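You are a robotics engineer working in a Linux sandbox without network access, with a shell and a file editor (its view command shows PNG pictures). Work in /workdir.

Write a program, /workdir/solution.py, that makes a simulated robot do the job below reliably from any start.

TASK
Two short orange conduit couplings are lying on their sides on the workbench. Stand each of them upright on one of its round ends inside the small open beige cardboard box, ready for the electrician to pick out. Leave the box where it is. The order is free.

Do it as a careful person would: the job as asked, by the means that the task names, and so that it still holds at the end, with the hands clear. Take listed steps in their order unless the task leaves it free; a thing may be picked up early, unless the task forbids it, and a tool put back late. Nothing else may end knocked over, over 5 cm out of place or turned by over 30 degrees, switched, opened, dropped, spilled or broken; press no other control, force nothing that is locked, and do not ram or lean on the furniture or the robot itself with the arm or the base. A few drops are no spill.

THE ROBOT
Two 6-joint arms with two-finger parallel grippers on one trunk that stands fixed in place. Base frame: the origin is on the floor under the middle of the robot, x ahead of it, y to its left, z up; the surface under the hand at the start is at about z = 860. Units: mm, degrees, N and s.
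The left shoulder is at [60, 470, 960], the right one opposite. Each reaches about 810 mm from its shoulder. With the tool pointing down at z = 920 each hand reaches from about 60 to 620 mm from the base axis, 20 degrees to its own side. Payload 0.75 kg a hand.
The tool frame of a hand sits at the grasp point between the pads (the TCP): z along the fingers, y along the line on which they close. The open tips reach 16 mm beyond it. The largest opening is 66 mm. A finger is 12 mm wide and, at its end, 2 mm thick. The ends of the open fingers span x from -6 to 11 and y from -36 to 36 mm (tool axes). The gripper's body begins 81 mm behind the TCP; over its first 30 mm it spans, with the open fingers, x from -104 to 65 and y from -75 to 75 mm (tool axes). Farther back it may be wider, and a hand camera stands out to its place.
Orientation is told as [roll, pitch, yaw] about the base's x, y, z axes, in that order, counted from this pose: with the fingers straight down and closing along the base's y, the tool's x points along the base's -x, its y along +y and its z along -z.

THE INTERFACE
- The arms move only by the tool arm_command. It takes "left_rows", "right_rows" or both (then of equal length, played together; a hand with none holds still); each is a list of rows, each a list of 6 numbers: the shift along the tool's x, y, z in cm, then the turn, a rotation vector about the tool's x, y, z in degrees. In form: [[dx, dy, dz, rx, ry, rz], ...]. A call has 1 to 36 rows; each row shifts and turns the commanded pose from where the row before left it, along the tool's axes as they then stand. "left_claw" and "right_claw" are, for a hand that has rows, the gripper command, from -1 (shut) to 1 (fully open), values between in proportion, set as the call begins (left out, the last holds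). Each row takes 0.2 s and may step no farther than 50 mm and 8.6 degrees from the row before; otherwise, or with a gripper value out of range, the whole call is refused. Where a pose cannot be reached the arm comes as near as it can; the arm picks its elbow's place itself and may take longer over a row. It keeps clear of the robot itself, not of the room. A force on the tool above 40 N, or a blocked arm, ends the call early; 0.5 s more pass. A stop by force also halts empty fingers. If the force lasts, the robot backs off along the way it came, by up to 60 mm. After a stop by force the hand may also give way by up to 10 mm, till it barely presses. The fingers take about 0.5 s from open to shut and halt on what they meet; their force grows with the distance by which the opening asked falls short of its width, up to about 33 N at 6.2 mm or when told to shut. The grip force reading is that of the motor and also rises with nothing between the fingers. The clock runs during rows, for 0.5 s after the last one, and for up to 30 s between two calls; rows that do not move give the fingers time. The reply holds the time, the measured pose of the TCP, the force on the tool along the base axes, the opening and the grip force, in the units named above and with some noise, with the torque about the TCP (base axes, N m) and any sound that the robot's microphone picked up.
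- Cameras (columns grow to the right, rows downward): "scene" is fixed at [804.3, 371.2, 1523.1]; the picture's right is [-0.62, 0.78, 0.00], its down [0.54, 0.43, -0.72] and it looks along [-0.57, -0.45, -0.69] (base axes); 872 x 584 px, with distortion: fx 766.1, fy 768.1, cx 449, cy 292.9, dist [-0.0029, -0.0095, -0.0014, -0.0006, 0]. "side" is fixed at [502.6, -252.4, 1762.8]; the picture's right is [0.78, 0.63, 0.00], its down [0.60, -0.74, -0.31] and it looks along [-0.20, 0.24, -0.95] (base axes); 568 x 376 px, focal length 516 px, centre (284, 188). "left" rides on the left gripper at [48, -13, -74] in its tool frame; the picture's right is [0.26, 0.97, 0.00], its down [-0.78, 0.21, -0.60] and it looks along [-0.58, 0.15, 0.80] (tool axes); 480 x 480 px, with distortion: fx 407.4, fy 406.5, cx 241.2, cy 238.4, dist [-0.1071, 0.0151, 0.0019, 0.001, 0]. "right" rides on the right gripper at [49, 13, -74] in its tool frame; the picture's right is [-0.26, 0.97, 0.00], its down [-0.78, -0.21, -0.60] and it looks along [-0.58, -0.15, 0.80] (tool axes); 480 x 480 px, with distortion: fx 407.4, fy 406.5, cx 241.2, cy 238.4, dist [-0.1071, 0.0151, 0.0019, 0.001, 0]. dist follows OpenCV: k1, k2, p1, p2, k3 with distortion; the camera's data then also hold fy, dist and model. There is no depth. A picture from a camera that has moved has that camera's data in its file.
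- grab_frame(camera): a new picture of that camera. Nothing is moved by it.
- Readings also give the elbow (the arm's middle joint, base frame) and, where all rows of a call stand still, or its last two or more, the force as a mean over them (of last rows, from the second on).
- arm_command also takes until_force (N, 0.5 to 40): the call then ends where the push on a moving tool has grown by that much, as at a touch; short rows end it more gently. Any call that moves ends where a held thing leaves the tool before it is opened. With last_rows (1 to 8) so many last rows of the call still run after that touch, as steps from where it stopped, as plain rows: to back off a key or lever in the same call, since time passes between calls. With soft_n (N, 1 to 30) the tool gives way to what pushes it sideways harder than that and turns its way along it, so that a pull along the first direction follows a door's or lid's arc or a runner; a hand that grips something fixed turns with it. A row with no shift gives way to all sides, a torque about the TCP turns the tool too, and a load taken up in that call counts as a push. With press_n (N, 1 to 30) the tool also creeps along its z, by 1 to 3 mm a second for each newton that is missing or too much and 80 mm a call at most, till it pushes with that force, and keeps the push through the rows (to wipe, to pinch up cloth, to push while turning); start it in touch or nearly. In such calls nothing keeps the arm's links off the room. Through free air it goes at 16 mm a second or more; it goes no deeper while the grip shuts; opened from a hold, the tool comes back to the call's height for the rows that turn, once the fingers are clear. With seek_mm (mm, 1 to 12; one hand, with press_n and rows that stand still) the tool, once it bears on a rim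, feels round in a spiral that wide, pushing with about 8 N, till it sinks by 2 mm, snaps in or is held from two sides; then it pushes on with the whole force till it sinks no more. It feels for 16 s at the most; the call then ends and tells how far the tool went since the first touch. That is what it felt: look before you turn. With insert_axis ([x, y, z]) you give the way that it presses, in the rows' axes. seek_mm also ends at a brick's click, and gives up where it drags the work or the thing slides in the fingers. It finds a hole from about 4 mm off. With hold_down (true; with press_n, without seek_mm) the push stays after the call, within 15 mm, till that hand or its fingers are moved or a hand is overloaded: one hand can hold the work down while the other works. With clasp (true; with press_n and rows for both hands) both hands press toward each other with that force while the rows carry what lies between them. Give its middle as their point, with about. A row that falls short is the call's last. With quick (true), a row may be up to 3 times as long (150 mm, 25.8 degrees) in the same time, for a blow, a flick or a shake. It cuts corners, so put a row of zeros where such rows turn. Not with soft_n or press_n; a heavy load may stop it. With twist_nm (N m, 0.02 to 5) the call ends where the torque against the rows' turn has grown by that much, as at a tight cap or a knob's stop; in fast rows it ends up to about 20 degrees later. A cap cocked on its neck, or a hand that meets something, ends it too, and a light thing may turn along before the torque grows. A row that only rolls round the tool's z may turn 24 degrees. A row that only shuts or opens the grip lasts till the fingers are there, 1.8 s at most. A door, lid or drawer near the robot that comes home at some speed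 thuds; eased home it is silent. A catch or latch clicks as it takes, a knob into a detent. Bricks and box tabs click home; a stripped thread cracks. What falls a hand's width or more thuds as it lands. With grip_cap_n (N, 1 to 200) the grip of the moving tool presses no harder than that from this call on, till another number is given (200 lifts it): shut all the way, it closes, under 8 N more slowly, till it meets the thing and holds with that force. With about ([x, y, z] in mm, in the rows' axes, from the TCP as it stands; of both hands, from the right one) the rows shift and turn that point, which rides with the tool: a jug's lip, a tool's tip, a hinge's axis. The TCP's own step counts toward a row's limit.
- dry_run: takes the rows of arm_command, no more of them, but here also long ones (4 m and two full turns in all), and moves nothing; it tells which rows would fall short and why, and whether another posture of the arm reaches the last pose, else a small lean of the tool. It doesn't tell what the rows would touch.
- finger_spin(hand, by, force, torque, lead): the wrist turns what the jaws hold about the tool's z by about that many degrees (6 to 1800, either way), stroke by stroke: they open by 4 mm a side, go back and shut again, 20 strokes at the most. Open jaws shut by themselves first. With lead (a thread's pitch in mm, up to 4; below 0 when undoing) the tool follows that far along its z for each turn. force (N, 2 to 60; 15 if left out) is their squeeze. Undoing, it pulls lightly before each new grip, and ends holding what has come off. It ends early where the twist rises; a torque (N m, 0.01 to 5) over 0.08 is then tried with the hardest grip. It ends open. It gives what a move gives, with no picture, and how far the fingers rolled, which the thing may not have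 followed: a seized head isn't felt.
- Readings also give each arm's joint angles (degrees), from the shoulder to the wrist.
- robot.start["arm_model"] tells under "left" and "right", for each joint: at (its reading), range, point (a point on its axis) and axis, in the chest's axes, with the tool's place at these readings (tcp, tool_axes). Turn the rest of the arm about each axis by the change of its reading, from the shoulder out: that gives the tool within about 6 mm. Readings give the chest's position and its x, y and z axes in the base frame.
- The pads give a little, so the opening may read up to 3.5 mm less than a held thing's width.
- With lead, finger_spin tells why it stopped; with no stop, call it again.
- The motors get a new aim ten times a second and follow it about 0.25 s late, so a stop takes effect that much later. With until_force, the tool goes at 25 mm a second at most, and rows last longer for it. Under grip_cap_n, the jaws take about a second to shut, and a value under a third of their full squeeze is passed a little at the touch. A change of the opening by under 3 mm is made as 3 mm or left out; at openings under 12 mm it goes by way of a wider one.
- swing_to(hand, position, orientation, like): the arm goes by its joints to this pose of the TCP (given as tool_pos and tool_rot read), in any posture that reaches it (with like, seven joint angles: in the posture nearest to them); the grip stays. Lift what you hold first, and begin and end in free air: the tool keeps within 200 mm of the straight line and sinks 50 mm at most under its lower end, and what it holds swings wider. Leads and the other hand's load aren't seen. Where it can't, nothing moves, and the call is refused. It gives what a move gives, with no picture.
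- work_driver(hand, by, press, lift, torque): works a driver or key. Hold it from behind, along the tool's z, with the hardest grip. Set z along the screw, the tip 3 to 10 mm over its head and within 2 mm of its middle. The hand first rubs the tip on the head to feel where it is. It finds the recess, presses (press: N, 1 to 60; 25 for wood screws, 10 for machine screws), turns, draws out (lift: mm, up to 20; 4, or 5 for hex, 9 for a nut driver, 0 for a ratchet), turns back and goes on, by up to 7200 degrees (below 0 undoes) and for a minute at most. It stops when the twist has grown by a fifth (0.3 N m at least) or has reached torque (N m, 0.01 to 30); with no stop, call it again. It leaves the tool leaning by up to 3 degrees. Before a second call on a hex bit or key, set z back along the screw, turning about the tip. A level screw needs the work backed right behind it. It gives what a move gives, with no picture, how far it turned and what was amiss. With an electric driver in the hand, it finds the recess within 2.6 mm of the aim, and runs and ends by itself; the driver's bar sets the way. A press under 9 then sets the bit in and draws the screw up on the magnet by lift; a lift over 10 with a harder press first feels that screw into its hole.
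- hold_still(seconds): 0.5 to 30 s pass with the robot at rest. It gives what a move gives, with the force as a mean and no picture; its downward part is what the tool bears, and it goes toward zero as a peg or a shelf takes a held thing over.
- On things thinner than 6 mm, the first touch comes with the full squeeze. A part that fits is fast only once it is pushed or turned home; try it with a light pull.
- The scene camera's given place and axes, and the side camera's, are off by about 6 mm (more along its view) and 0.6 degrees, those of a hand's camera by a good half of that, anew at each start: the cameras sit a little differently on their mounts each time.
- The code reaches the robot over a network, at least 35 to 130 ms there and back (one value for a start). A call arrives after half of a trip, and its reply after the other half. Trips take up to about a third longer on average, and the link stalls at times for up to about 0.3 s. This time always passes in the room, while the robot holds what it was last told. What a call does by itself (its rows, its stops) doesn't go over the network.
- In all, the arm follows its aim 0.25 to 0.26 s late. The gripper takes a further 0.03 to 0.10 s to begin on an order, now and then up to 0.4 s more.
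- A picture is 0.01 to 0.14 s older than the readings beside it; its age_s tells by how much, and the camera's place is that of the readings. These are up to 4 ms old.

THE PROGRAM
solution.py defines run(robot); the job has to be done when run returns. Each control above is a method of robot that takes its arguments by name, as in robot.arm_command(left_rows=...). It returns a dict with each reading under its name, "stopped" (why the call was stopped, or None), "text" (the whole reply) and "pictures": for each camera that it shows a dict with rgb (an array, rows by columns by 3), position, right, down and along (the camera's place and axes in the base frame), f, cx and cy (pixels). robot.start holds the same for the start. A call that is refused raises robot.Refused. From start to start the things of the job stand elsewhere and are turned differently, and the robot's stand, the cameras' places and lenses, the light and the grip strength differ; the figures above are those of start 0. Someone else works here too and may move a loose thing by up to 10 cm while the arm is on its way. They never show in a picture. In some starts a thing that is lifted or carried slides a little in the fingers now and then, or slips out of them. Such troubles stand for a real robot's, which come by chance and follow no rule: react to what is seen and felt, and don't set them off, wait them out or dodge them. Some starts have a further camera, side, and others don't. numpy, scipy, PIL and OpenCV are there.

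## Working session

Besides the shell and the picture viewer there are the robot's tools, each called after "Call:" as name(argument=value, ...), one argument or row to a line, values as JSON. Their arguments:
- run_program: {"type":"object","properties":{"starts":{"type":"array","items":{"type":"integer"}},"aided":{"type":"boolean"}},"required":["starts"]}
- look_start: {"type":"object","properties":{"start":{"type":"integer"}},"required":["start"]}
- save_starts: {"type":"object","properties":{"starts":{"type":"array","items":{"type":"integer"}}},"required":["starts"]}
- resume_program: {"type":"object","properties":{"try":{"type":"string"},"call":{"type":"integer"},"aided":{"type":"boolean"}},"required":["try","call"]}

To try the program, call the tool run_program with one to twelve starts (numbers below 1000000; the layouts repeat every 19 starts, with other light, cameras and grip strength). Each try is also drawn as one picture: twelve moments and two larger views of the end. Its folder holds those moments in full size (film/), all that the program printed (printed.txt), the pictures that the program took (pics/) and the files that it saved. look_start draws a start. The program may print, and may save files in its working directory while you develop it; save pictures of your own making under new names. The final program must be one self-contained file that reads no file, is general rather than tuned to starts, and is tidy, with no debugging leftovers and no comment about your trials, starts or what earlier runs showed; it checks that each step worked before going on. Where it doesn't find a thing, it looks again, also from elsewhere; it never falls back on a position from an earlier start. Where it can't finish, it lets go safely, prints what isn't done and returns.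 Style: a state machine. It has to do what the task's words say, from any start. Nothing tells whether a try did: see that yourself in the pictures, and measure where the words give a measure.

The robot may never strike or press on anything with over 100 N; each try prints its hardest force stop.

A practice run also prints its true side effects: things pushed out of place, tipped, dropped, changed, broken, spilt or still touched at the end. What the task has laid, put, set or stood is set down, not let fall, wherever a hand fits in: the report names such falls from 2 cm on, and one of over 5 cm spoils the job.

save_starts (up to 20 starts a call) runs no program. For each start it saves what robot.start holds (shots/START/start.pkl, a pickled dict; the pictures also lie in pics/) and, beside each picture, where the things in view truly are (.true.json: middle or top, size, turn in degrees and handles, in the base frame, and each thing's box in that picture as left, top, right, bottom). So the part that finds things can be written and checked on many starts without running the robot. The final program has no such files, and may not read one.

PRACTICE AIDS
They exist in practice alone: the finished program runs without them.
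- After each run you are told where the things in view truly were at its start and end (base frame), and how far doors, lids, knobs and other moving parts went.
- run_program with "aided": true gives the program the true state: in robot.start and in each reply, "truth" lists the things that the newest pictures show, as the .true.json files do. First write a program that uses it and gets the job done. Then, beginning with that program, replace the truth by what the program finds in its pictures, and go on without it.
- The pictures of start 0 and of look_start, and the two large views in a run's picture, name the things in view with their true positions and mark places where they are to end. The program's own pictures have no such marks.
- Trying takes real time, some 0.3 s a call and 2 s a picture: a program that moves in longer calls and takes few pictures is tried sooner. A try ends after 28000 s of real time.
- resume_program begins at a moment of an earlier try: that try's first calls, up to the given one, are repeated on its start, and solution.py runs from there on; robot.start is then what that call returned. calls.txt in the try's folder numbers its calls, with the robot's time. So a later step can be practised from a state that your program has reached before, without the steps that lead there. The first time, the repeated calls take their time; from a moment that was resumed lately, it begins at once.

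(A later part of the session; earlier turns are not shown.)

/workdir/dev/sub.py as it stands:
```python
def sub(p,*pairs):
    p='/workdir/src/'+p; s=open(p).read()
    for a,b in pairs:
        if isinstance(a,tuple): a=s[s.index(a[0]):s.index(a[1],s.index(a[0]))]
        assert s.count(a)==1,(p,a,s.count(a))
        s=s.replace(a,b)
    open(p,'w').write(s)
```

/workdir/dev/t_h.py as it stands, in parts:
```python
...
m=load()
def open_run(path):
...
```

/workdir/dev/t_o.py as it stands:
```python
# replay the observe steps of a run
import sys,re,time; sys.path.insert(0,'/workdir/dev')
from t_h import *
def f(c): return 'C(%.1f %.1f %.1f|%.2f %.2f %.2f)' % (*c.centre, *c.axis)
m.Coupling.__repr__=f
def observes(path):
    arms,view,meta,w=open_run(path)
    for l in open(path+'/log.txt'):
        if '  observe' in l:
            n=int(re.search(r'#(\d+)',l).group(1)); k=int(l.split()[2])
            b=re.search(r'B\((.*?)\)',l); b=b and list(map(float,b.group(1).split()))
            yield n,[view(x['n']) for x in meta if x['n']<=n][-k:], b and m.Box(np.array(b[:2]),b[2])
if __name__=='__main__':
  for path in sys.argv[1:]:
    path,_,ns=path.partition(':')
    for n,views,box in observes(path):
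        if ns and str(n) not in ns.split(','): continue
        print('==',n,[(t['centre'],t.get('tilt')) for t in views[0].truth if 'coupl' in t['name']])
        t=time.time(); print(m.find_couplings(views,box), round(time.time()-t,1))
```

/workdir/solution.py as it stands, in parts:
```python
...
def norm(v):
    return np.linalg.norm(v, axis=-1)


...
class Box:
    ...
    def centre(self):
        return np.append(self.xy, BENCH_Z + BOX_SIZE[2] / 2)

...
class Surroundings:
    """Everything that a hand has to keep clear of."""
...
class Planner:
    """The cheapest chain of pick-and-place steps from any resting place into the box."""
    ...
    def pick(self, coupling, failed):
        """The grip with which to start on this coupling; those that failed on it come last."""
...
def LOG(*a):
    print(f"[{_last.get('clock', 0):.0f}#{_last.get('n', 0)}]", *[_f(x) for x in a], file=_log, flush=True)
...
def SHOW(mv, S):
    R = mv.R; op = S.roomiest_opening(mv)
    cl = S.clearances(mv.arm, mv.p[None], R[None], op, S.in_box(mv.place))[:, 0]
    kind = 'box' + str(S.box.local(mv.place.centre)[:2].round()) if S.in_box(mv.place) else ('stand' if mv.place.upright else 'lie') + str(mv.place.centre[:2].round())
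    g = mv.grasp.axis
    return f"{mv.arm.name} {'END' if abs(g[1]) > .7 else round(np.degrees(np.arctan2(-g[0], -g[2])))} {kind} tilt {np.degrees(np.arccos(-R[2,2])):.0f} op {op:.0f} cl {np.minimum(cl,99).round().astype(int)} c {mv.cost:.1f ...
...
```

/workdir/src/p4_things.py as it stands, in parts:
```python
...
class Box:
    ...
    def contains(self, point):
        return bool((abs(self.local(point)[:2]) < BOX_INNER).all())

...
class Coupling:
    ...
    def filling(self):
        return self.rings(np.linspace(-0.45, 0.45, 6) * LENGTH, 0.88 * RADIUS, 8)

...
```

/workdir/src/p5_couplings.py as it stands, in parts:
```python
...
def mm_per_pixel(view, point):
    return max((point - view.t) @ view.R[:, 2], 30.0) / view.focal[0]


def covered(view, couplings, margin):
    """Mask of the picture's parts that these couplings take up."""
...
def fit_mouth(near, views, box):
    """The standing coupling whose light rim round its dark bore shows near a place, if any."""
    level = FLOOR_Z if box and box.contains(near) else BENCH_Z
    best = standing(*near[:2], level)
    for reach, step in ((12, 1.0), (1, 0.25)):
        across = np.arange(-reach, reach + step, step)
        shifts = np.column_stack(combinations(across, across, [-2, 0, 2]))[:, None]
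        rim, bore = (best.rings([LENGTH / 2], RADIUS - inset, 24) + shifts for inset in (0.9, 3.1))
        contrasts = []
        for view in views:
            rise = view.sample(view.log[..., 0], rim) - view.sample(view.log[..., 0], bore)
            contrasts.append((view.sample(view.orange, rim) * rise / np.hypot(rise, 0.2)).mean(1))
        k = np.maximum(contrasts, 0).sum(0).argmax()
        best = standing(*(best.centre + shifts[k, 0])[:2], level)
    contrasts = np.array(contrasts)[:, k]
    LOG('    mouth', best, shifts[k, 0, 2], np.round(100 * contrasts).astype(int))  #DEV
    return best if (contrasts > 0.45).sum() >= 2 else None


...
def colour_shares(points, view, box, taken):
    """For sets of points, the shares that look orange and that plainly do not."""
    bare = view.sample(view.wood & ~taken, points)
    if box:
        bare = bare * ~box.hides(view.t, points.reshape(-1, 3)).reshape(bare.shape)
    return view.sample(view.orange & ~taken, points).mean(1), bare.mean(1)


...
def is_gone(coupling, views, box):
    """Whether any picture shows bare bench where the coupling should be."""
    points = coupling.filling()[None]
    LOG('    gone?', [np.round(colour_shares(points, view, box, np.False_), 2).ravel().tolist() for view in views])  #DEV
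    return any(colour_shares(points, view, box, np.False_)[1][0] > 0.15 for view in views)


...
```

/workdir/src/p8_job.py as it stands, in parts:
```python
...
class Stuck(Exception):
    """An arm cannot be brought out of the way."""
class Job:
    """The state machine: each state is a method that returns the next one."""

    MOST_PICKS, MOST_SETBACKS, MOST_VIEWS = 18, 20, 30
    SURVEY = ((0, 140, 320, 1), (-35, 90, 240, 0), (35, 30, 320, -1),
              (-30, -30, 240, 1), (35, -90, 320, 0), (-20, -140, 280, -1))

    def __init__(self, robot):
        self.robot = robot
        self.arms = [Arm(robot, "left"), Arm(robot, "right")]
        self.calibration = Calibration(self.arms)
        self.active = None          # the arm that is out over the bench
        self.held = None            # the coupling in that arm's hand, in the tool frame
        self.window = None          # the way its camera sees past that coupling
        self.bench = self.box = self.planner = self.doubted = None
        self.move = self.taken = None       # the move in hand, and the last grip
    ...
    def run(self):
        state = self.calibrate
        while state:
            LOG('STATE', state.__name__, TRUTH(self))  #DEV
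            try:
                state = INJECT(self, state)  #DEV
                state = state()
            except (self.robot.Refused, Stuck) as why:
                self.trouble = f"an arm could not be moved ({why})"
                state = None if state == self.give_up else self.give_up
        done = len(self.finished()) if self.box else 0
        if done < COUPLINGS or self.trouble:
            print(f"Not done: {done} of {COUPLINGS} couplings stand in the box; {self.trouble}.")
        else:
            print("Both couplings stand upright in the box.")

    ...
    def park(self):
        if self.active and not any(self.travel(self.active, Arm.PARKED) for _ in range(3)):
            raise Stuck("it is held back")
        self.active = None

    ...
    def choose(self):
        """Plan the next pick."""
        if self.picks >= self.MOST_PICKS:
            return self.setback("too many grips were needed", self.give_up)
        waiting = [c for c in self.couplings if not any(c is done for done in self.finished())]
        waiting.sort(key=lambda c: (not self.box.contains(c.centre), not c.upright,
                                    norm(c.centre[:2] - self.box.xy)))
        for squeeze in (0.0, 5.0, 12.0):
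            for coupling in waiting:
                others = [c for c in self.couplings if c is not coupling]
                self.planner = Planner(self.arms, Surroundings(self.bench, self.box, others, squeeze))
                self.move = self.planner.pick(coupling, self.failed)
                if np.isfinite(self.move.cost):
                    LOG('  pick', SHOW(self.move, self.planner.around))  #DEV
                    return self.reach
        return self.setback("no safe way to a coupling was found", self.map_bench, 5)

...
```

```bash
cd /workdir && grep -B8 "#98\]   observe\|#134\]   observe" runs/016_start913/log.txt | cut -c1-200; cat > dev/t_lean.py <<'EOF'
import sys,re,time; sys.path.insert(0,'/workdir/dev')
from t_o import *
m.LOG=lambda *a:None
for path in sys.argv[1:]:
    arms,view,meta,w=open_run(path)
    for l in open(path+'/log.txt'):
        if '  observe' in l and '1.00)' in l:
            n=int(re.search(r'#(\d+)',l).group(1)); k=int(l.split()[2])
            b=re.search(r'B\((.*?)\)',l)
            if not b: continue
            b=list(map(float,b.group(1).split())); box=m.Box(np.array(b[:2]),b[2])
            cs=[m.Coupling(np.array(a.split(),float),np.array(b_.split(),float)) for a,b_ in re.findall(r'C\((.*?)\|(.*?)\)',l)]
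            st=[c for c in cs if c.upright and box.contains(c.centre)]
            if not st: continue
            views=[view(x['n']) for x in [x for x in meta if x['n']<=n][-k:]]
            for c in st:
                others=[o for o in cs if o is not c]
                bare=[m.colour_shares(c.filling()[None],v,box,np.False_)[1][0] for v in views]
                stray=[]
                for v in views:
                    ring=m.covered(v,[c],14.)&~m.covered(v,cs,2.5)
                    stray.append((v.orange&ring).sum()*m.mm_per_pixel(v,c.centre)**2)
                print(path[5:],n,np.round(100*np.array(bare)).astype(int),np.round(stray).astype(int))
EOF
python3 dev/t_lean.py runs/016_start913 runs/012_* runs/013_* 2>&1 | cut -c1-120
```

```text
[198#98]     seen [100 100   0] [0 0 0]
[198#98]     seen [72  0 61] [17  0  0]
[198#98]     seen [54  0 81] [36  0  0]
[198#98]     seen [59  0 94] [24  0  0]
[198#98]     seen [100   0  88] [0 0 0]
[198#98]     mouth C(642.6 126.9 882.5|0.00 0.00 1.00) -2.0 [14  6  0]
[198#98]   fit C(629.8 119.9 873.0|-0.87 0.50 0.00) 0.35 C(629.8 119.9 873.4|-0.87 0.50 0.03) 0.31
[198#98]     mouth C(455.2 37.7 886.5|0.00 0.00 1.00) 0.0 [73  0 53]
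[198#98]   observe 3 B(439.0 16.5 60.2) C(629.8 119.9 873.0|-0.87 0.50 0.00) C(455.2 37.7 886.5|0.00 0.00 1.00) 2
--
[256#134]     box (B(439.0 16.8 59.9) 0.79)
[256#134]     seen [78 52  2] [18  1  0]
[256#134]     seen [59 77  8] [37  5  0]
[256#134]     seen [100  15  85] [0 0 0]
[256#134]     seen [61 80  5] [23  2  0]
[256#134]     seen [100  86   9] [0 0 0]
[256#134]     mouth C(552.7 62.0 882.5|0.00 0.00 1.00) 0.0 [90  0 98]
[256#134]     mouth C(455.1 37.6 886.5|0.00 0.00 1.00) 2.0 [73 46 24]
[256#134]   observe 3 B(439.0 16.8 59.9) C(552.7 62.0 882.5|0.00 0.00 1.00) C(455.1 37.6 886.5|0.00 0.00 1.00) 2
016_start913 98 [33  0  5] [188   0 303]
016_start913 134 [32  4  0] [187 272  14]
016_start913 168 [1 0] [0 0]
016_start913 190 [3 4] [0 0]
012_start190 85 [0 0 0 0 0] [0 0 3 7 0]
012_start190 118 [0 0 0] [0 0 0]
012_start190 151 [0 0 0 0] [0 3 7 0]
012_start190 151 [0 0 0 1] [0 0 0 0]
012_start229 101 [5 0 0] [0 0 0]
012_start229 132 [0 0 0 0 0] [0 0 0 0 0]
012_start229 142 [0 0 2 2] [0 0 0 0]
012_start229 169 [6 0] [0 0]
012_start229 169 [3 0] [0 0]
012_start268 109 [0 0 5 0] [0 0 0 0]
012_start268 138 [0 0 0 0] [0 0 0 0]
012_start268 162 [0 0] [0 0]
012_start268 162 [0 0] [0 0]
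012_start307 74 [0 0 0] [0 0 7]
012_start307 99 [0 0] [0 1]
012_start307 123 [0 0] [0 0]
012_start307 123 [0 0] [0 3]
012_start346 93 [0 0 0] [0 0 0]
012_start346 121 [0 0 0 0] [0 0 0 0]
012_start346 146 [0 0] [0 3]
012_start346 146 [0 0] [0 0]
012_start385 97 [0 0 0] [0 0 0]
012_start385 122 [0 0] [0 0]
012_start385 148 [0 0] [0 0]
012_start385 148 [1 0] [0 0]
012_start424 73 [0 0 0] [0 0 1]
012_start424 103 [1 2 0] [0 0 0]
012_start424 140 [8 0 0 0 1] [0 2 0 0 0]
012_start424 209 [0 0] [ 0 31]
012_start424 209 [1 0] [ 0 40]
012_start463 74 [1 0 0 3 1] [ 0  0  5  0 18]
012_start463 108 [1 3 1 0 0] [ 0  0 10  0  0]
012_start463 134 [0 0 0] [ 0  0 42]
012_start463 134 [0 0 0] [0 0 0]
012_start502 181 [1 0 0 0] [0 0 0 0]
012_start502 212 [1 0 0] [0 0 0]
012_start502 237 [2 0 0] [0 0 0]
012_start502 262 [0 0] [0 0]
012_start502 262 [1 0] [0 0]
012_start541 75 [0 0 0] [0 0 0]
012_start541 110 [0 0 0] [0 0 0]
012_start541 135 [0 0] [ 0 59]
012_start541 135 [0 0] [0 0]
012_start580 65 [0 0 0] [0 0 0]
012_start580 96 [1 0 0] [0 0 0]
012_start580 121 [1 0] [ 0 21]
012_start580 121 [0 0] [0 0]
012_start619 98 [0 0 0] [0 0 0]
012_start619 127 [0 0 0 0] [0 0 0 0]
012_start619 154 [2 0] [0 0]
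012_start619 154 [4 3] [0 0]
013_start639 151 [0 0 0 0] [0 0 0 0]
013_start639 184 [0 2 0 0 0] [0 0 0 0 0]
013_start639 217 [1 0 0] [0 0 0]
013_start639 217 [1 0 0] [0 0 0]
013_start717 104 [1 0 0 0] [0 0 0 0]
013_start717 133 [1 0 0] [0 0 0]
013_start717 158 [0 0] [0 0]
013_start717 158 [2 0] [0 0]
013_start756 135 [0 0 0] [0 0 0]
013_start756 170 [0 0 0] [0 0 0]
013_start756 200 [0 0 0 0] [0 0 0 0]
013_start756 200 [0 0 0 0] [0 0 0 0]
013_start795 183 [0 0 0 0 0 0] [0 0 0 0 0 0]
013_start795 219 [0 0 0 0] [0 0 0 0]
013_start795 255 [0 0 0 0 0 0] [0 0 0 0 0 0]
013_start795 255 [1 0 0 0 0 0] [0 0 0 0 0 0]
```

```bash
cd /workdir && python3 - <<'EOF'
import sys; sys.path.insert(0,'dev')
from sub import sub
sub('p5_couplings.py',
("    return best if (contrasts > 0.45).sum() >= 2 else None",
 "    return best if (contrasts > 0.45).sum() >= 2 and not is_gone(best, views, box) else None"))
sub('p8_job.py',
("""            except (self.robot.Refused, Stuck) as why:
                self.trouble = f"an arm could not be moved ({why})"
""","""            except (self.robot.Refused, Stuck, ValueError, cv2.error) as why:
                LOG('BROKE', traceback.format_exc())  #DEV
                self.trouble = f"the step '{state.__name__}' broke off ({why})"
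"""),
("""            raise Stuck("it is held back")""","""            raise Stuck("an arm is held back")"""),
("""        waiting.sort(key=lambda c: (not self.box.contains(c.centre), not c.upright,
                                    norm(c.centre[:2] - self.box.xy)))
        for squeeze in (0.0, 5.0, 12.0):
            for coupling in waiting:
                others = [c for c in self.couplings if c is not coupling]
                self.planner = Planner(self.arms, Surroundings(self.bench, self.box, others, squeeze))
                self.move = self.planner.pick(coupling, self.failed)
                if np.isfinite(self.move.cost):
                    LOG('  pick', SHOW(self.move, self.planner.around))  #DEV
                    return self.reach
""","""        waiting.sort(key=lambda c: (not c.upright, norm(c.centre[:2] - self.box.xy)))
        options = [(squeeze, coupling) for squeeze in self.SQUEEZES for coupling in waiting]
        options.sort(key=lambda option: not self.box.contains(option[1].centre))
        for squeeze, coupling in options:
            others = [c for c in self.couplings if c is not coupling]
            self.planner = Planner(self.arms, Surroundings(self.bench, self.box, others, squeeze))
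            self.move = self.planner.pick(coupling, self.failed)
            if np.isfinite(self.move.cost):
                LOG('  pick', squeeze, SHOW(self.move, self.planner.around))  #DEV
                return self.reach
"""),
("""        \"\"\"Plan the next pick.\"\"\"""","""        \"\"\"Plan the next pick; a coupling that has fallen over in the box comes first.\"\"\""""),
("""    MOST_PICKS, MOST_SETBACKS, MOST_VIEWS = 18, 20, 30
    SURVEY = ((0, 140, 320, 1), (-35, 90, 240, 0), (35, 30, 320, -1),
""","""    MOST_PICKS, MOST_SETBACKS, MOST_VIEWS = 18, 20, 30
    SQUEEZES = (0.0, 5.0, 12.0)     # how much of the usual clearance may be given up
    # calibration views: forearm twist, wrist roll, distance, and which part of the bench
    SURVEY = ((0, 140, 320, 1), (-35, 90, 240, 0), (35, 30, 320, -1),
"""))
EOF
./build.sh && grep -n "^MODE" solution.py && python3 dev/t_o.py runs/016_start913:98,134 2>&1 | grep "==\|^\[C" | cut -c1-200; python3 -c "
for k in range(19): print(k, [s for s in range(2000+k*101, 2000+k*101+19) if s%19==k])" | tr '\n' ' '
```

```text
1711:MODE = None
== 98 [([440.0, 36.0, 890.0], 62), ([628.0, 116.0, 873.0], 0)]
[C(629.8 119.9 873.0|-0.87 0.50 0.00), C(449.0 43.7 877.0|-0.46 0.89 0.00)] 0.7
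== 134 [([440.0, 36.0, 890.0], 62), ([551.0, 59.0, 883.0], 90)]
[C(552.7 62.0 882.5|0.00 0.00 1.00), C(442.7 39.5 891.6|0.56 -0.05 0.83)] 0.8
0 [2014] 1 [2110] 2 [2206] 3 [2321] 4 [2417] 5 [2513] 6 [2609] 7 [2724] 8 [2820] 9 [2916] 10 [3012] 11 [3127] 12 [3223] 13 [3319] 14 [3415] 15 [3530] 16 [3626] 17 [3722] 18 [3818] 
```

Call:
run_program(
  starts=[3223,3319,3415,3530,3626,3722,3818,2014,2110,2206,2321,2417],
)

```text
start 3223: the program ran to its end; ended at 275 s after 158 calls; force stops 0; side effects: none; picture: runs/018_start3223/film.png
truly, at the start (base frame, mm): conduit coupling middle [602.0, 52.0, 873.0], turned 98.0 degrees; small open box middle [429.0, 198.0, 885.0], turned 115.0 degrees; conduit coupling middle [591.0, 237.0, 873.0], turned 158.0 degrees; battery charger plug middle [425.0, -538.0, 1020.0], turned -180.0 degrees; battery charger cord middle [448.0, -492.0, 894.0]; battery charger middle [500.0, -340.0, 889.0], turned -180.0 degrees
truly, at the end (base frame, mm): conduit coupling middle [424.0, 211.0, 886.0], turned 158.0 degrees; small open box middle [429.0, 198.0, 885.0], turned 115.0 degrees; conduit coupling middle [438.0, 179.0, 886.0], turned -161.0 degrees; battery charger plug middle [425.0, -538.0, 1020.0], turned -180.0 degrees; battery charger cord middle [448.0, -492.0, 894.0]; battery charger middle [500.0, -340.0, 889.0], turned -180.0 degrees
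truly, parts that move: cordless drill direction switch turns from 0 (shut) to 40 (open) degrees: 0 at the start, 0 to 0 on the way, 0 at the end; cordless drill chuck turns from 0 (shut) to 360 (open) degrees: 0 at the start, 0 to 0 on the way, 0 at the end; cordless drill trigger slides from 0 (shut) to 7 (open) mm: -0 at the start, -0 to -0 on the way, -0 at the end; pack one charge check button slides from 0 (shut) to 4 (open) mm: -0 at the start, -0 to -0 on the way, -0 at the end; brad nailer trigger slides from 0 (shut) to 7 (open) mm: -0 at the start, -0 to -0 on the way, -0 at the end; nailer safety nose slides from 0 (shut) to 6 (open) mm: -0 at the start, -0 to -0 on the way, -0 at the end; pack three charge check button slides from 0 (shut) to 4 (open) mm: -0 at the start, -0 to -0 on the way, -0 at the end; impact driver direction switch turns from 0 (shut) to 40 (open) degrees: 0 at the start, 0 to 0 on the way, 0 at the end
Both couplings stand upright in the box.

start 3319: the program ran to its end; ended at 295 s after 173 calls; force stops 0; side effects: none; picture: runs/018_start3319/film.png
truly, at the start (base frame, mm): conduit coupling middle [485.0, 73.0, 873.0], turned -177.0 degrees; small open box middle [363.0, 135.0, 885.0], turned -90.0 degrees; conduit coupling middle [505.0, 230.0, 873.0], turned -133.0 degrees; battery charger plug middle [375.0, -538.0, 1020.0], turned -180.0 degrees; battery charger cord middle [398.0, -492.0, 894.0]; battery charger middle [450.0, -340.0, 889.0], turned -180.0 degrees
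truly, at the end (base frame, mm): conduit coupling middle [364.0, 157.0, 886.0], turned -25.0 degrees; small open box middle [363.0, 134.0, 885.0], turned -90.0 degrees; conduit coupling middle [364.0, 117.0, 886.0], turned -14.0 degrees; battery charger plug middle [375.0, -538.0, 1020.0], turned -180.0 degrees; battery charger cord middle [398.0, -492.0, 894.0]; battery charger middle [450.0, -340.0, 889.0], turned -180.0 degrees; battery pack middle [574.0, -235.0, 891.0], turned 0.0 degrees
truly, parts that move: cordless drill direction switch turns from 0 (shut) to 40 (open) degrees: 0 at the start, 0 to 0 on the way, 0 at the end; cordless drill chuck turns from 0 (shut) to 360 (open) degrees: 0 at the start, 0 to 0 on the way, 0 at the end; cordless drill trigger slides from 0 (shut) to 7 (open) mm: -0 at the start, -0 to -0 on the way, -0 at the end; impact driver direction switch turns from 0 (shut) to 40 (open) degrees: 0 at the start, 0 to 0 on the way, 0 at the end; pack one charge check button slides from 0 (shut) to 4 (open) mm: -0 at the start, -0 to -0 on the way, -0 at the end; brad nailer trigger slides from 0 (shut) to 7 (open) mm: -0 at the start, -0 to -0 on the way, -0 at the end; nailer safety nose slides from 0 (shut) to 6 (open) mm: -0 at the start, -0 to -0 on the way, -0 at the end
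Both couplings stand upright in the box.

start 3415: the program ran to its end; ended at 297 s after 176 calls; force stops 0; side effects: none; picture: runs/018_start3415/film.png
truly, at the start (base frame, mm): conduit coupling middle [383.0, -112.0, 873.0], turned -37.0 degrees; small open box middle [425.0, -18.0, 885.0], turned -168.0 degrees; conduit coupling middle [516.0, 157.0, 873.0], turned -153.0 degrees; battery charger middle [500.0, -340.0, 889.0], turned -180.0 degrees; cordless drill middle [627.0, -124.0, 891.0], turned 0.0 degrees; battery pack middle [624.0, -235.0, 891.0], turned 0.0 degrees; cordless drill direction switch middle [620.0, -25.0, 896.0], turned to 0.0 degrees (shut 0.0, open 40.0); battery charger plug middle [425.0, -538.0, 1020.0], turned -180.0 degrees; cordless drill trigger middle [658.0, -120.0, 891.0], slid to -0.0 (shut 0.0, open 7.0); battery charger cord middle [448.0, -492.0, 894.0]; pack one charge check button middle [679.0, -236.0, 879.0], slid to -0.0 (shut 0.0, open 4.0)
truly, at the end (base frame, mm): conduit coupling middle [403.0, -24.0, 886.0], turned -138.0 degrees; small open box middle [425.0, -18.0, 885.0], turned -168.0 degrees; conduit coupling middle [440.0, -14.0, 886.0], turned -72.0 degrees; battery charger plug middle [425.0, -538.0, 1020.0], turned -180.0 degrees; battery charger cord middle [448.0, -492.0, 894.0]; battery charger middle [500.0, -340.0, 889.0], turned -180.0 degrees
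truly, parts that move: cordless drill direction switch turns from 0 (shut) to 40 (open) degrees: 0 at the start, 0 to 0 on the way, 0 at the end; cordless drill trigger slides from 0 (shut) to 7 (open) mm: -0 at the start, -0 to -0 on the way, -0 at the end; pack one charge check button slides from 0 (shut) to 4 (open) mm: -0 at the start, -0 to -0 on the way, -0 at the end; cordless drill chuck turns from 0 (shut) to 360 (open) degrees: 0 at the start, 0 to 0 on the way, 0 at the end; brad nailer trigger slides from 0 (shut) to 7 (open) mm: -0 at the start, -0 to -0 on the way, -0 at the end; impact driver direction switch turns from 0 (shut) to 40 (open) degrees: 0 at the start, 0 to 0 on the way, 0 at the end
Both couplings stand upright in the box.

start 3530: the program ran to its end; ended at 282 s after 160 calls; force stops 0; side effects: none; picture: runs/018_start3530/film.png
truly, at the start (base frame, mm): conduit coupling middle [423.0, -62.0, 873.0], turned -76.0 degrees; small open box middle [380.0, 158.0, 885.0], turned 108.0 degrees; conduit coupling middle [584.0, 182.0, 873.0], turned 133.0 degrees; cordless drill direction switch middle [570.0, -25.0, 896.0], turned to 0.0 degrees (shut 0.0, open 40.0); cordless drill middle [577.0, -124.0, 891.0], turned 0.0 degrees; battery charger middle [450.0, -340.0, 889.0], turned -180.0 degrees; cordless drill trigger middle [608.0, -120.0, 891.0], slid to -0.0 (shut 0.0, open 7.0); battery pack middle [574.0, -235.0, 891.0], turned 0.0 degrees; glue block middle [690.0, 100.0, 875.0], turned 0.0 degrees; cordless drill chuck middle [665.0, -70.0, 891.0], turned to 0.0 degrees (shut 0.0, open 360.0)
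truly, at the end (base frame, mm): conduit coupling middle [376.0, 172.0, 886.0], turned 121.0 degrees; small open box middle [380.0, 158.0, 885.0], turned 108.0 degrees; conduit coupling middle [386.0, 141.0, 886.0], turned 12.0 degrees; battery charger plug middle [375.0, -538.0, 1020.0], turned -180.0 degrees; battery charger cord middle [398.0, -492.0, 894.0]; battery charger middle [450.0, -340.0, 889.0], turned -180.0 degrees; battery pack middle [574.0, -235.0, 891.0], turned 0.0 degrees
truly, parts that move: cordless drill direction switch turns from 0 (shut) to 40 (open) degrees: 0 at the start, 0 to 0 on the way, 0 at the end; cordless drill trigger slides from 0 (shut) to 7 (open) mm: -0 at the start, -0 to -0 on the way, -0 at the end; cordless drill chuck turns from 0 (shut) to 360 (open) degrees: 0 at the start, 0 to 0 on the way, 0 at the end; impact driver direction switch turns from 0 (shut) to 40 (open) degrees: 0 at the start, 0 to 0 on the way, 0 at the end; pack one charge check button slides from 0 (shut) to 4 (open) mm: -0 at the start, -0 to -0 on the way, -0 at the end; brad nailer trigger slides from 0 (shut) to 7 (open) mm: -0 at the start, -0 to -0 on the way, -0 at the end
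Both couplings stand upright in the box.

start 3626: the program ran to its end; ended at 250 s after 142 calls; force stops 0; side effects: none; picture: runs/018_start3626/film.png
truly, at the start (base frame, mm): conduit coupling middle [329.0, -82.0, 873.0], turned -25.0 degrees; small open box middle [433.0, 87.0, 885.0], turned 130.0 degrees; conduit coupling middle [566.0, -19.0, 873.0], turned 164.0 degrees; cordless drill direction switch middle [520.0, -125.0, 896.0], turned to 0.0 degrees (shut 0.0, open 40.0); cordless drill middle [527.0, -224.0, 891.0], turned 0.0 degrees; cordless drill trigger middle [558.0, -220.0, 891.0], slid to -0.0 (shut 0.0, open 7.0); battery pack middle [524.0, -335.0, 891.0], turned 0.0 degrees; battery charger middle [400.0, -440.0, 889.0], turned -180.0 degrees; cordless drill chuck middle [615.0, -170.0, 891.0], turned to 0.0 degrees (shut 0.0, open 360.0); pack one charge check button middle [579.0, -336.0, 879.0], slid to -0.0 (shut 0.0, open 4.0)
truly, at the end (base frame, mm): conduit coupling middle [425.0, 100.0, 886.0], turned 135.0 degrees; small open box middle [437.0, 84.0, 885.0], turned 129.0 degrees; conduit coupling middle [453.0, 79.0, 886.0], turned 38.0 degrees; battery charger middle [400.0, -440.0, 889.0], turned -180.0 degrees; battery charger cord middle [348.0, -592.0, 894.0]; battery pack middle [524.0, -335.0, 891.0], turned 0.0 degrees; cordless drill middle [527.0, -224.0, 891.0], turned 0.0 degrees; pack one charge check button middle [579.0, -336.0, 879.0], slid to -0.0 (shut 0.0, open 4.0); cordless drill trigger middle [558.0, -220.0, 891.0], slid to -0.0 (shut 0.0, open 7.0); cordless drill direction switch middle [520.0, -125.0, 896.0], turned to 0.0 degrees (shut 0.0, open 40.0); brad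 nailer middle [650.0, -469.0, 891.0], turned 0.0 degrees
truly, parts that move: cordless drill direction switch turns from 0 (shut) to 40 (open) degrees: 0 at the start, 0 to 0 on the way, 0 at the end; cordless drill trigger slides from 0 (shut) to 7 (open) mm: -0 at the start, -0 to -0 on the way, -0 at the end; cordless drill chuck turns from 0 (shut) to 360 (open) degrees: 0 at the start, 0 to 0 on the way, 0 at the end; pack one charge check button slides from 0 (shut) to 4 (open) mm: -0 at the start, -0 to -0 on the way, -0 at the end; impact driver direction switch turns from 0 (shut) to 40 (open) degrees: 0 at the start, 0 to 0 on the way, 0 at the end; brad nailer trigger slides from 0 (shut) to 7 (open) mm: -0 at the start, -0 to -0 on the way, -0 at the end; nailer safety nose slides from 0 (shut) to 6 (open) mm: -0 at the start, -0 to -0 on the way, -0 at the end; impact driver trigger slides from 0 (shut) to 7 (open) mm: -0 at the start, -0 to -0 on the way, -0 at the end
Both couplings stand upright in the box.

start 3722: the program ran to its end; ended at 261 s after 154 calls; force stops 0; side effects: none; picture: runs/018_start3722/film.png
truly, at the start (base frame, mm): conduit coupling middle [338.0, -79.0, 873.0], turned -96.0 degrees; small open box middle [446.0, 110.0, 885.0], turned 69.0 degrees; conduit coupling middle [710.0, 203.0, 873.0], turned 142.0 degrees; cordless drill direction switch middle [570.0, -25.0, 896.0], turned to 0.0 degrees (shut 0.0, open 40.0); cordless drill middle [577.0, -124.0, 891.0], turned 0.0 degrees; battery charger middle [450.0, -340.0, 889.0], turned -180.0 degrees; battery pack middle [574.0, -235.0, 891.0], turned 0.0 degrees; cordless drill trigger middle [608.0, -120.0, 891.0], slid to -0.0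 (shut 0.0, open 7.0); pack one charge check button middle [629.0, -236.0, 879.0], slid to -0.0 (shut 0.0, open 4.0); cordless drill chuck middle [665.0, -70.0, 891.0], turned to 0.0 degrees (shut 0.0, open 360.0)
truly, at the end (base frame, mm): conduit coupling middle [459.0, 93.0, 886.0], turned -92.0 degrees; small open box middle [448.0, 108.0, 885.0], turned 69.0 degrees; conduit coupling middle [456.0, 128.0, 886.0], turned -164.0 degrees; battery charger plug middle [375.0, -538.0, 1020.0], turned -180.0 degrees; battery charger cord middle [398.0, -492.0, 894.0]; battery charger middle [450.0, -340.0, 889.0], turned -180.0 degrees; battery pack middle [574.0, -235.0, 891.0], turned 0.0 degrees
truly, parts that move: cordless drill direction switch turns from 0 (shut) to 40 (open) degrees: 0 at the start, 0 to 0 on the way, 0 at the end; cordless drill trigger slides from 0 (shut) to 7 (open) mm: -0 at the start, -0 to -0 on the way, -0 at the end; pack one charge check button slides from 0 (shut) to 4 (open) mm: -0 at the start, -0 to -0 on the way, -0 at the end; cordless drill chuck turns from 0 (shut) to 360 (open) degrees: 0 at the start, 0 to 0 on the way, 0 at the end; impact driver direction switch turns from 0 (shut) to 40 (open) degrees: 0 at the start, 0 to 0 on the way, 0 at the end; brad nailer trigger slides from 0 (shut) to 7 (open) mm: -0 at the start, -0 to -0 on the way, -0 at the end; nailer safety nose slides from 0 (shut) to 6 (open) mm: -0 at the start, -0 to -0 on the way, -0 at the end; impact driver chuck turns from 0 (shut) to 360 (open) degrees: 0 at the start, 0 to 0 on the way, 0 at the end
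Both couplings stand upright in the box.

start 3818: the program ran to its end; ended at 267 s after 158 calls; force stops 0; side effects: none; picture: runs/018_start3818/film.png
truly, at the start (base frame, mm): conduit coupling middle [388.0, -39.0, 873.0], turned 138.0 degrees; small open box middle [500.0, 34.0, 885.0], turned 177.0 degrees; conduit coupling middle [640.0, 89.0, 873.0], turned -38.0 degrees; cordless drill direction switch middle [620.0, -125.0, 896.0], turned to 0.0 degrees (shut 0.0, open 40.0); cordless drill middle [627.0, -224.0, 891.0], turned 0.0 degrees
truly, at the end (base frame, mm): conduit coupling middle [518.0, 16.0, 886.0], turned 162.0 degrees; small open box middle [502.0, 32.0, 885.0], turned 177.0 degrees; conduit coupling middle [488.0, 32.0, 886.0], turned 135.0 degrees; battery charger middle [500.0, -440.0, 889.0], turned -180.0 degrees; battery charger cord middle [448.0, -592.0, 894.0]; battery pack middle [624.0, -335.0, 891.0], turned 0.0 degrees
truly, parts that move: cordless drill direction switch turns from 0 (shut) to 40 (open) degrees: 0 at the start, 0 to 0 on the way, 0 at the end; cordless drill chuck turns from 0 (shut) to 360 (open) degrees: 0 at the start, 0 to 0 on the way, 0 at the end; cordless drill trigger slides from 0 (shut) to 7 (open) mm: -0 at the start, -0 to -0 on the way, -0 at the end; brad nailer trigger slides from 0 (shut) to 7 (open) mm: -0 at the start, -0 to -0 on the way, -0 at the end; impact driver direction switch turns from 0 (shut) to 40 (open) degrees: 0 at the start, 0 to 0 on the way, 0 at the end; impact driver chuck turns from 0 (shut) to 360 (open) degrees: 0 at the start, 0 to 0 on the way, 0 at the end
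Both couplings stand upright in the box.

start 2014: the program ran to its end; ended at 278 s after 142 calls; force stops 0; side effects: none; picture: runs/018_start2014/film.png
truly, at the start (base frame, mm): conduit coupling middle [423.0, -236.0, 873.0], turned -9.0 degrees; small open box middle [502.0, -5.0, 885.0], turned -106.0 degrees; conduit coupling middle [469.0, 181.0, 873.0], turned 95.0 degrees; cordless drill direction switch middle [520.0, -75.0, 896.0], turned to 0.0 degrees (shut 0.0, open 40.0); cordless drill middle [527.0, -174.0, 891.0], turned 0.0 degrees; cordless drill trigger middle [558.0, -170.0, 891.0], slid to -0.0 (shut 0.0, open 7.0); battery pack middle [524.0, -285.0, 891.0], turned 0.0 degrees; battery charger middle [400.0, -390.0, 889.0], turned -180.0 degrees; cordless drill chuck middle [615.0, -120.0, 891.0], turned to 0.0 degrees (shut 0.0, open 360.0); pack one charge check button middle [579.0, -286.0, 879.0], slid to -0.0 (shut 0.0, open 4.0)
truly, at the end (base frame, mm): conduit coupling middle [488.0, 10.0, 886.0], turned 12.0 degrees; small open box middle [498.0, -1.0, 885.0], turned -109.0 degrees; conduit coupling middle [507.0, -20.0, 886.0], turned -24.0 degrees; battery charger plug middle [325.0, -588.0, 1020.0], turned -180.0 degrees; battery charger cord middle [348.0, -542.0, 894.0]; battery charger middle [400.0, -390.0, 889.0], turned -180.0 degrees; battery pack middle [524.0, -285.0, 891.0], turned 0.0 degrees; pack one charge check button middle [579.0, -286.0, 879.0], slid to -0.0 (shut 0.0, open 4.0); cordless drill middle [527.0, -174.0, 891.0], turned 0.0 degrees; battery pack middle [624.0, -515.0, 891.0], turned 0.0 degrees; brad nailer middle [650.0, -419.0, 891.0], turned 0.0 degrees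; cordless drill trigger middle [558.0, -170.0, 891.0], slid to -0.0 (shut 0.0, open 7.0)
truly, parts that move: cordless drill direction switch turns from 0 (shut) to 40 (open) degrees: 0 at the start, 0 to 0 on the way, 0 at the end; cordless drill trigger slides from 0 (shut) to 7 (open) mm: -0 at the start, -0 to -0 on the way, -0 at the end; cordless drill chuck turns from 0 (shut) to 360 (open) degrees: 0 at the start, 0 to 0 on the way, 0 at the end; pack one charge check button slides from 0 (shut) to 4 (open) mm: -0 at the start, -0 to -0 on the way, -0 at the end; brad nailer trigger slides from 0 (shut) to 7 (open) mm: -0 at the start, -0 to -0 on the way, -0 at the end; impact driver direction switch turns from 0 (shut) to 40 (open) degrees: 0 at the start, 0 to 0 on the way, 0 at the end; nailer safety nose slides from 0 (shut) to 6 (open) mm: -0 at the start, -0 to -0 on the way, -0 at the end; impact driver trigger slides from 0 (shut) to 7 (open) mm: -0 at the start, -0 to -0 on the way, -0 at the end
Both couplings stand upright in the box.

start 2110: the program ran to its end; ended at 297 s after 162 calls; force stops 0; side effects: none; picture: runs/018_start2110/film.png
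truly, at the start (base frame, mm): conduit coupling middle [470.0, -98.0, 873.0], turned 105.0 degrees; small open box middle [436.0, 14.0, 885.0], turned 60.0 degrees; conduit coupling middle [628.0, 116.0, 873.0], turned 150.0 degrees; battery charger middle [500.0, -340.0, 889.0], turned -180.0 degrees; cordless drill direction switch middle [620.0, -25.0, 896.0], turned to 0.0 degrees (shut 0.0, open 40.0); cordless drill middle [627.0, -124.0, 891.0], turned 0.0 degrees; battery pack middle [624.0, -235.0, 891.0], turned 0.0 degrees; cordless drill trigger middle [658.0, -120.0, 891.0], slid to -0.0 (shut 0.0, open 7.0)
truly, at the end (base frame, mm): conduit coupling middle [445.0, -1.0, 886.0], turned -26.0 degrees; small open box middle [436.0, 14.0, 885.0], turned 59.0 degrees; conduit coupling middle [427.0, 28.0, 886.0], turned -99.0 degrees; battery charger plug middle [425.0, -538.0, 1020.0], turned -180.0 degrees; battery charger cord middle [448.0, -492.0, 894.0]; battery charger middle [500.0, -340.0, 889.0], turned -180.0 degrees
truly, parts that move: cordless drill direction switch turns from 0 (shut) to 40 (open) degrees: 0 at the start, 0 to 0 on the way, 0 at the end; cordless drill trigger slides from 0 (shut) to 7 (open) mm: -0 at the start, -0 to -0 on the way, -0 at the end; cordless drill chuck turns from 0 (shut) to 360 (open) degrees: 0 at the start, 0 to 0 on the way, 0 at the end; pack one charge check button slides from 0 (shut) to 4 (open) mm: -0 at the start, -0 to -0 on the way, -0 at the end; brad nailer trigger slides from 0 (shut) to 7 (open) mm: -0 at the start, -0 to -0 on the way, -0 at the end; nailer safety nose slides from 0 (shut) to 6 (open) mm: -0 at the start, -0 to -0 on the way, -0 at the end; impact driver direction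 switch turns from 0 (shut) to 40 (open) degrees: 0 at the start, 0 to 0 on the way, 0 at the end; impact driver trigger slides from 0 (shut) to 7 (open) mm: -0 at the start, -0 to -0 on the way, -0 at the end
Both couplings stand upright in the box.

start 2206: the program ran to its end; ended at 454 s after 260 calls; force stops 0; side effects: none; picture: runs/018_start2206/film.png
truly, at the start (base frame, mm): conduit coupling middle [602.0, -209.0, 873.0], turned 45.0 degrees; small open box middle [532.0, 61.0, 885.0], turned 164.0 degrees; conduit coupling middle [655.0, 166.0, 873.0], turned 51.0 degrees
truly, at the end (base frame, mm): conduit coupling middle [514.0, 66.0, 886.0], turned -11.0 degrees; small open box middle [532.0, 61.0, 885.0], turned 164.0 degrees; conduit coupling middle [546.0, 49.0, 886.0], turned 24.0 degrees
truly, parts that move: cordless drill direction switch turns from 0 (shut) to 40 (open) degrees: 0 at the start, 0 to 0 on the way, 0 at the end; cordless drill chuck turns from 0 (shut) to 360 (open) degrees: 0 at the start, 0 to 0 on the way, 0 at the end; impact driver direction switch turns from 0 (shut) to 40 (open) degrees: 0 at the start, 0 to 0 on the way, 0 at the end; cordless drill trigger slides from 0 (shut) to 7 (open) mm: -0 at the start, -0 to -0 on the way, -0 at the end; pack one charge check button slides from 0 (shut) to 4 (open) mm: -0 at the start, -0 to -0 on the way, -0 at the end; brad nailer trigger slides from 0 (shut) to 7 (open) mm: -0 at the start, -0 to -0 on the way, -0 at the end; nailer safety nose slides from 0 (shut) to 6 (open) mm: -0 at the start, -0 to -0 on the way, -0 at the end; glue stick slides from 0 (shut) to 50 (open) mm: 0 at the start, 0 to 0 on the way, 0 at the end
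Both couplings stand upright in the box.

start 2321: the program ran to its end; ended at 249 s after 132 calls; force stops 0; side effects: none; picture: runs/018_start2321/film.png
truly, at the start (base frame, mm): conduit coupling middle [329.0, -170.0, 873.0], turned 9.0 degrees; small open box middle [515.0, 28.0, 885.0], turned 99.0 degrees; conduit coupling middle [501.0, 170.0, 873.0], turned -79.0 degrees; cordless drill direction switch middle [570.0, -75.0, 896.0], turned to 0.0 degrees (shut 0.0, open 40.0); cordless drill middle [577.0, -174.0, 891.0], turned 0.0 degrees; battery charger middle [450.0, -390.0, 889.0], turned -180.0 degrees; cordless drill trigger middle [608.0, -170.0, 891.0], slid to -0.0 (shut 0.0, open 7.0); battery pack middle [574.0, -285.0, 891.0], turned 0.0 degrees; cordless drill chuck middle [665.0, -120.0, 891.0], turned to 0.0 degrees (shut 0.0, open 360.0)
truly, at the end (base frame, mm): conduit coupling middle [512.0, 40.0, 886.0], turned -51.0 degrees; small open box middle [515.0, 27.0, 885.0], turned 98.0 degrees; conduit coupling middle [531.0, 14.0, 886.0], turned 138.0 degrees; battery charger plug middle [375.0, -588.0, 1020.0], turned -180.0 degrees; battery charger cord middle [398.0, -542.0, 894.0]; battery charger middle [450.0, -390.0, 889.0], turned -180.0 degrees; battery pack middle [574.0, -285.0, 891.0], turned 0.0 degrees
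truly, parts that move: cordless drill direction switch turns from 0 (shut) to 40 (open) degrees: 0 at the start, 0 to 0 on the way, 0 at the end; cordless drill trigger slides from 0 (shut) to 7 (open) mm: -0 at the start, -0 to -0 on the way, -0 at the end; cordless drill chuck turns from 0 (shut) to 360 (open) degrees: 0 at the start, 0 to 0 on the way, 0 at the end; impact driver direction switch turns from 0 (shut) to 40 (open) degrees: 0 at the start, 0 to 0 on the way, 0 at the end; pack one charge check button slides from 0 (shut) to 4 (open) mm: -0 at the start, -0 to -0 on the way, -0 at the end
Both couplings stand upright in the box.

start 2417: the program ran to its end; ended at 276 s after 162 calls; force stops 0; side effects: none; picture: runs/018_start2417/film.png
truly, at the start (base frame, mm): conduit coupling middle [468.0, 7.0, 873.0], turned -130.0 degrees; small open box middle [353.0, 48.0, 885.0], turned -62.0 degrees; conduit coupling middle [578.0, 43.0, 873.0], turned -65.0 degrees; cordless drill direction switch middle [520.0, -75.0, 896.0], turned to 0.0 degrees (shut 0.0, open 40.0); cordless drill middle [527.0, -174.0, 891.0], turned 0.0 degrees; cordless drill trigger middle [558.0, -170.0, 891.0], slid to -0.0 (shut 0.0, open 7.0); battery pack middle [524.0, -285.0, 891.0], turned 0.0 degrees; battery charger middle [400.0, -390.0, 889.0], turned -180.0 degrees; cordless drill chuck middle [615.0, -120.0, 891.0], turned to 0.0 degrees (shut 0.0, open 360.0); pack one charge check button middle [579.0, -286.0, 879.0], slid to -0.0 (shut 0.0, open 4.0)
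truly, at the end (base frame, mm): conduit coupling middle [365.0, 26.0, 886.0], turned -174.0 degrees; small open box middle [353.0, 48.0, 885.0], turned -62.0 degrees; conduit coupling middle [346.0, 60.0, 886.0], turned 7.0 degrees; battery charger plug middle [325.0, -588.0, 1020.0], turned -180.0 degrees; battery charger middle [400.0, -390.0, 889.0], turned -180.0 degrees; battery charger cord middle [348.0, -542.0, 894.0]; battery pack middle [524.0, -285.0, 891.0], turned 0.0 degrees; pack one charge check button middle [579.0, -286.0, 879.0], slid to -0.0 (shut 0.0, open 4.0); cordless drill middle [527.0, -174.0, 891.0], turned 0.0 degrees; cordless drill trigger middle [558.0, -170.0, 891.0], slid to -0.0 (shut 0.0, open 7.0); brad nailer middle [650.0, -419.0, 891.0], turned 0.0 degrees
truly, parts that move: cordless drill direction switch turns from 0 (shut) to 40 (open) degrees: 0 at the start, 0 to 0 on the way, 0 at the end; cordless drill trigger slides from 0 (shut) to 7 (open) mm: -0 at the start, -0 to -0 on the way, -0 at the end; cordless drill chuck turns from 0 (shut) to 360 (open) degrees: 0 at the start, 0 to 0 on the way, 0 at the end; pack one charge check button slides from 0 (shut) to 4 (open) mm: -0 at the start, -0 to -0 on the way, -0 at the end; impact driver direction switch turns from 0 (shut) to 40 (open) degrees: 0 at the start, 0 to 0 on the way, 0 at the end; brad nailer trigger slides from 0 (shut) to 7 (open) mm: -0 at the start, -0 to -0 on the way, -0 at the end; nailer safety nose slides from 0 (shut) to 6 (open) mm: -0 at the start, -0 to -0 on the way, -0 at the end; glue stick slides from 0 (shut) to 50 (open) mm: 0 at the start, 0 to 0 on the way, 0 at the end
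Both couplings stand upright in the box.
```

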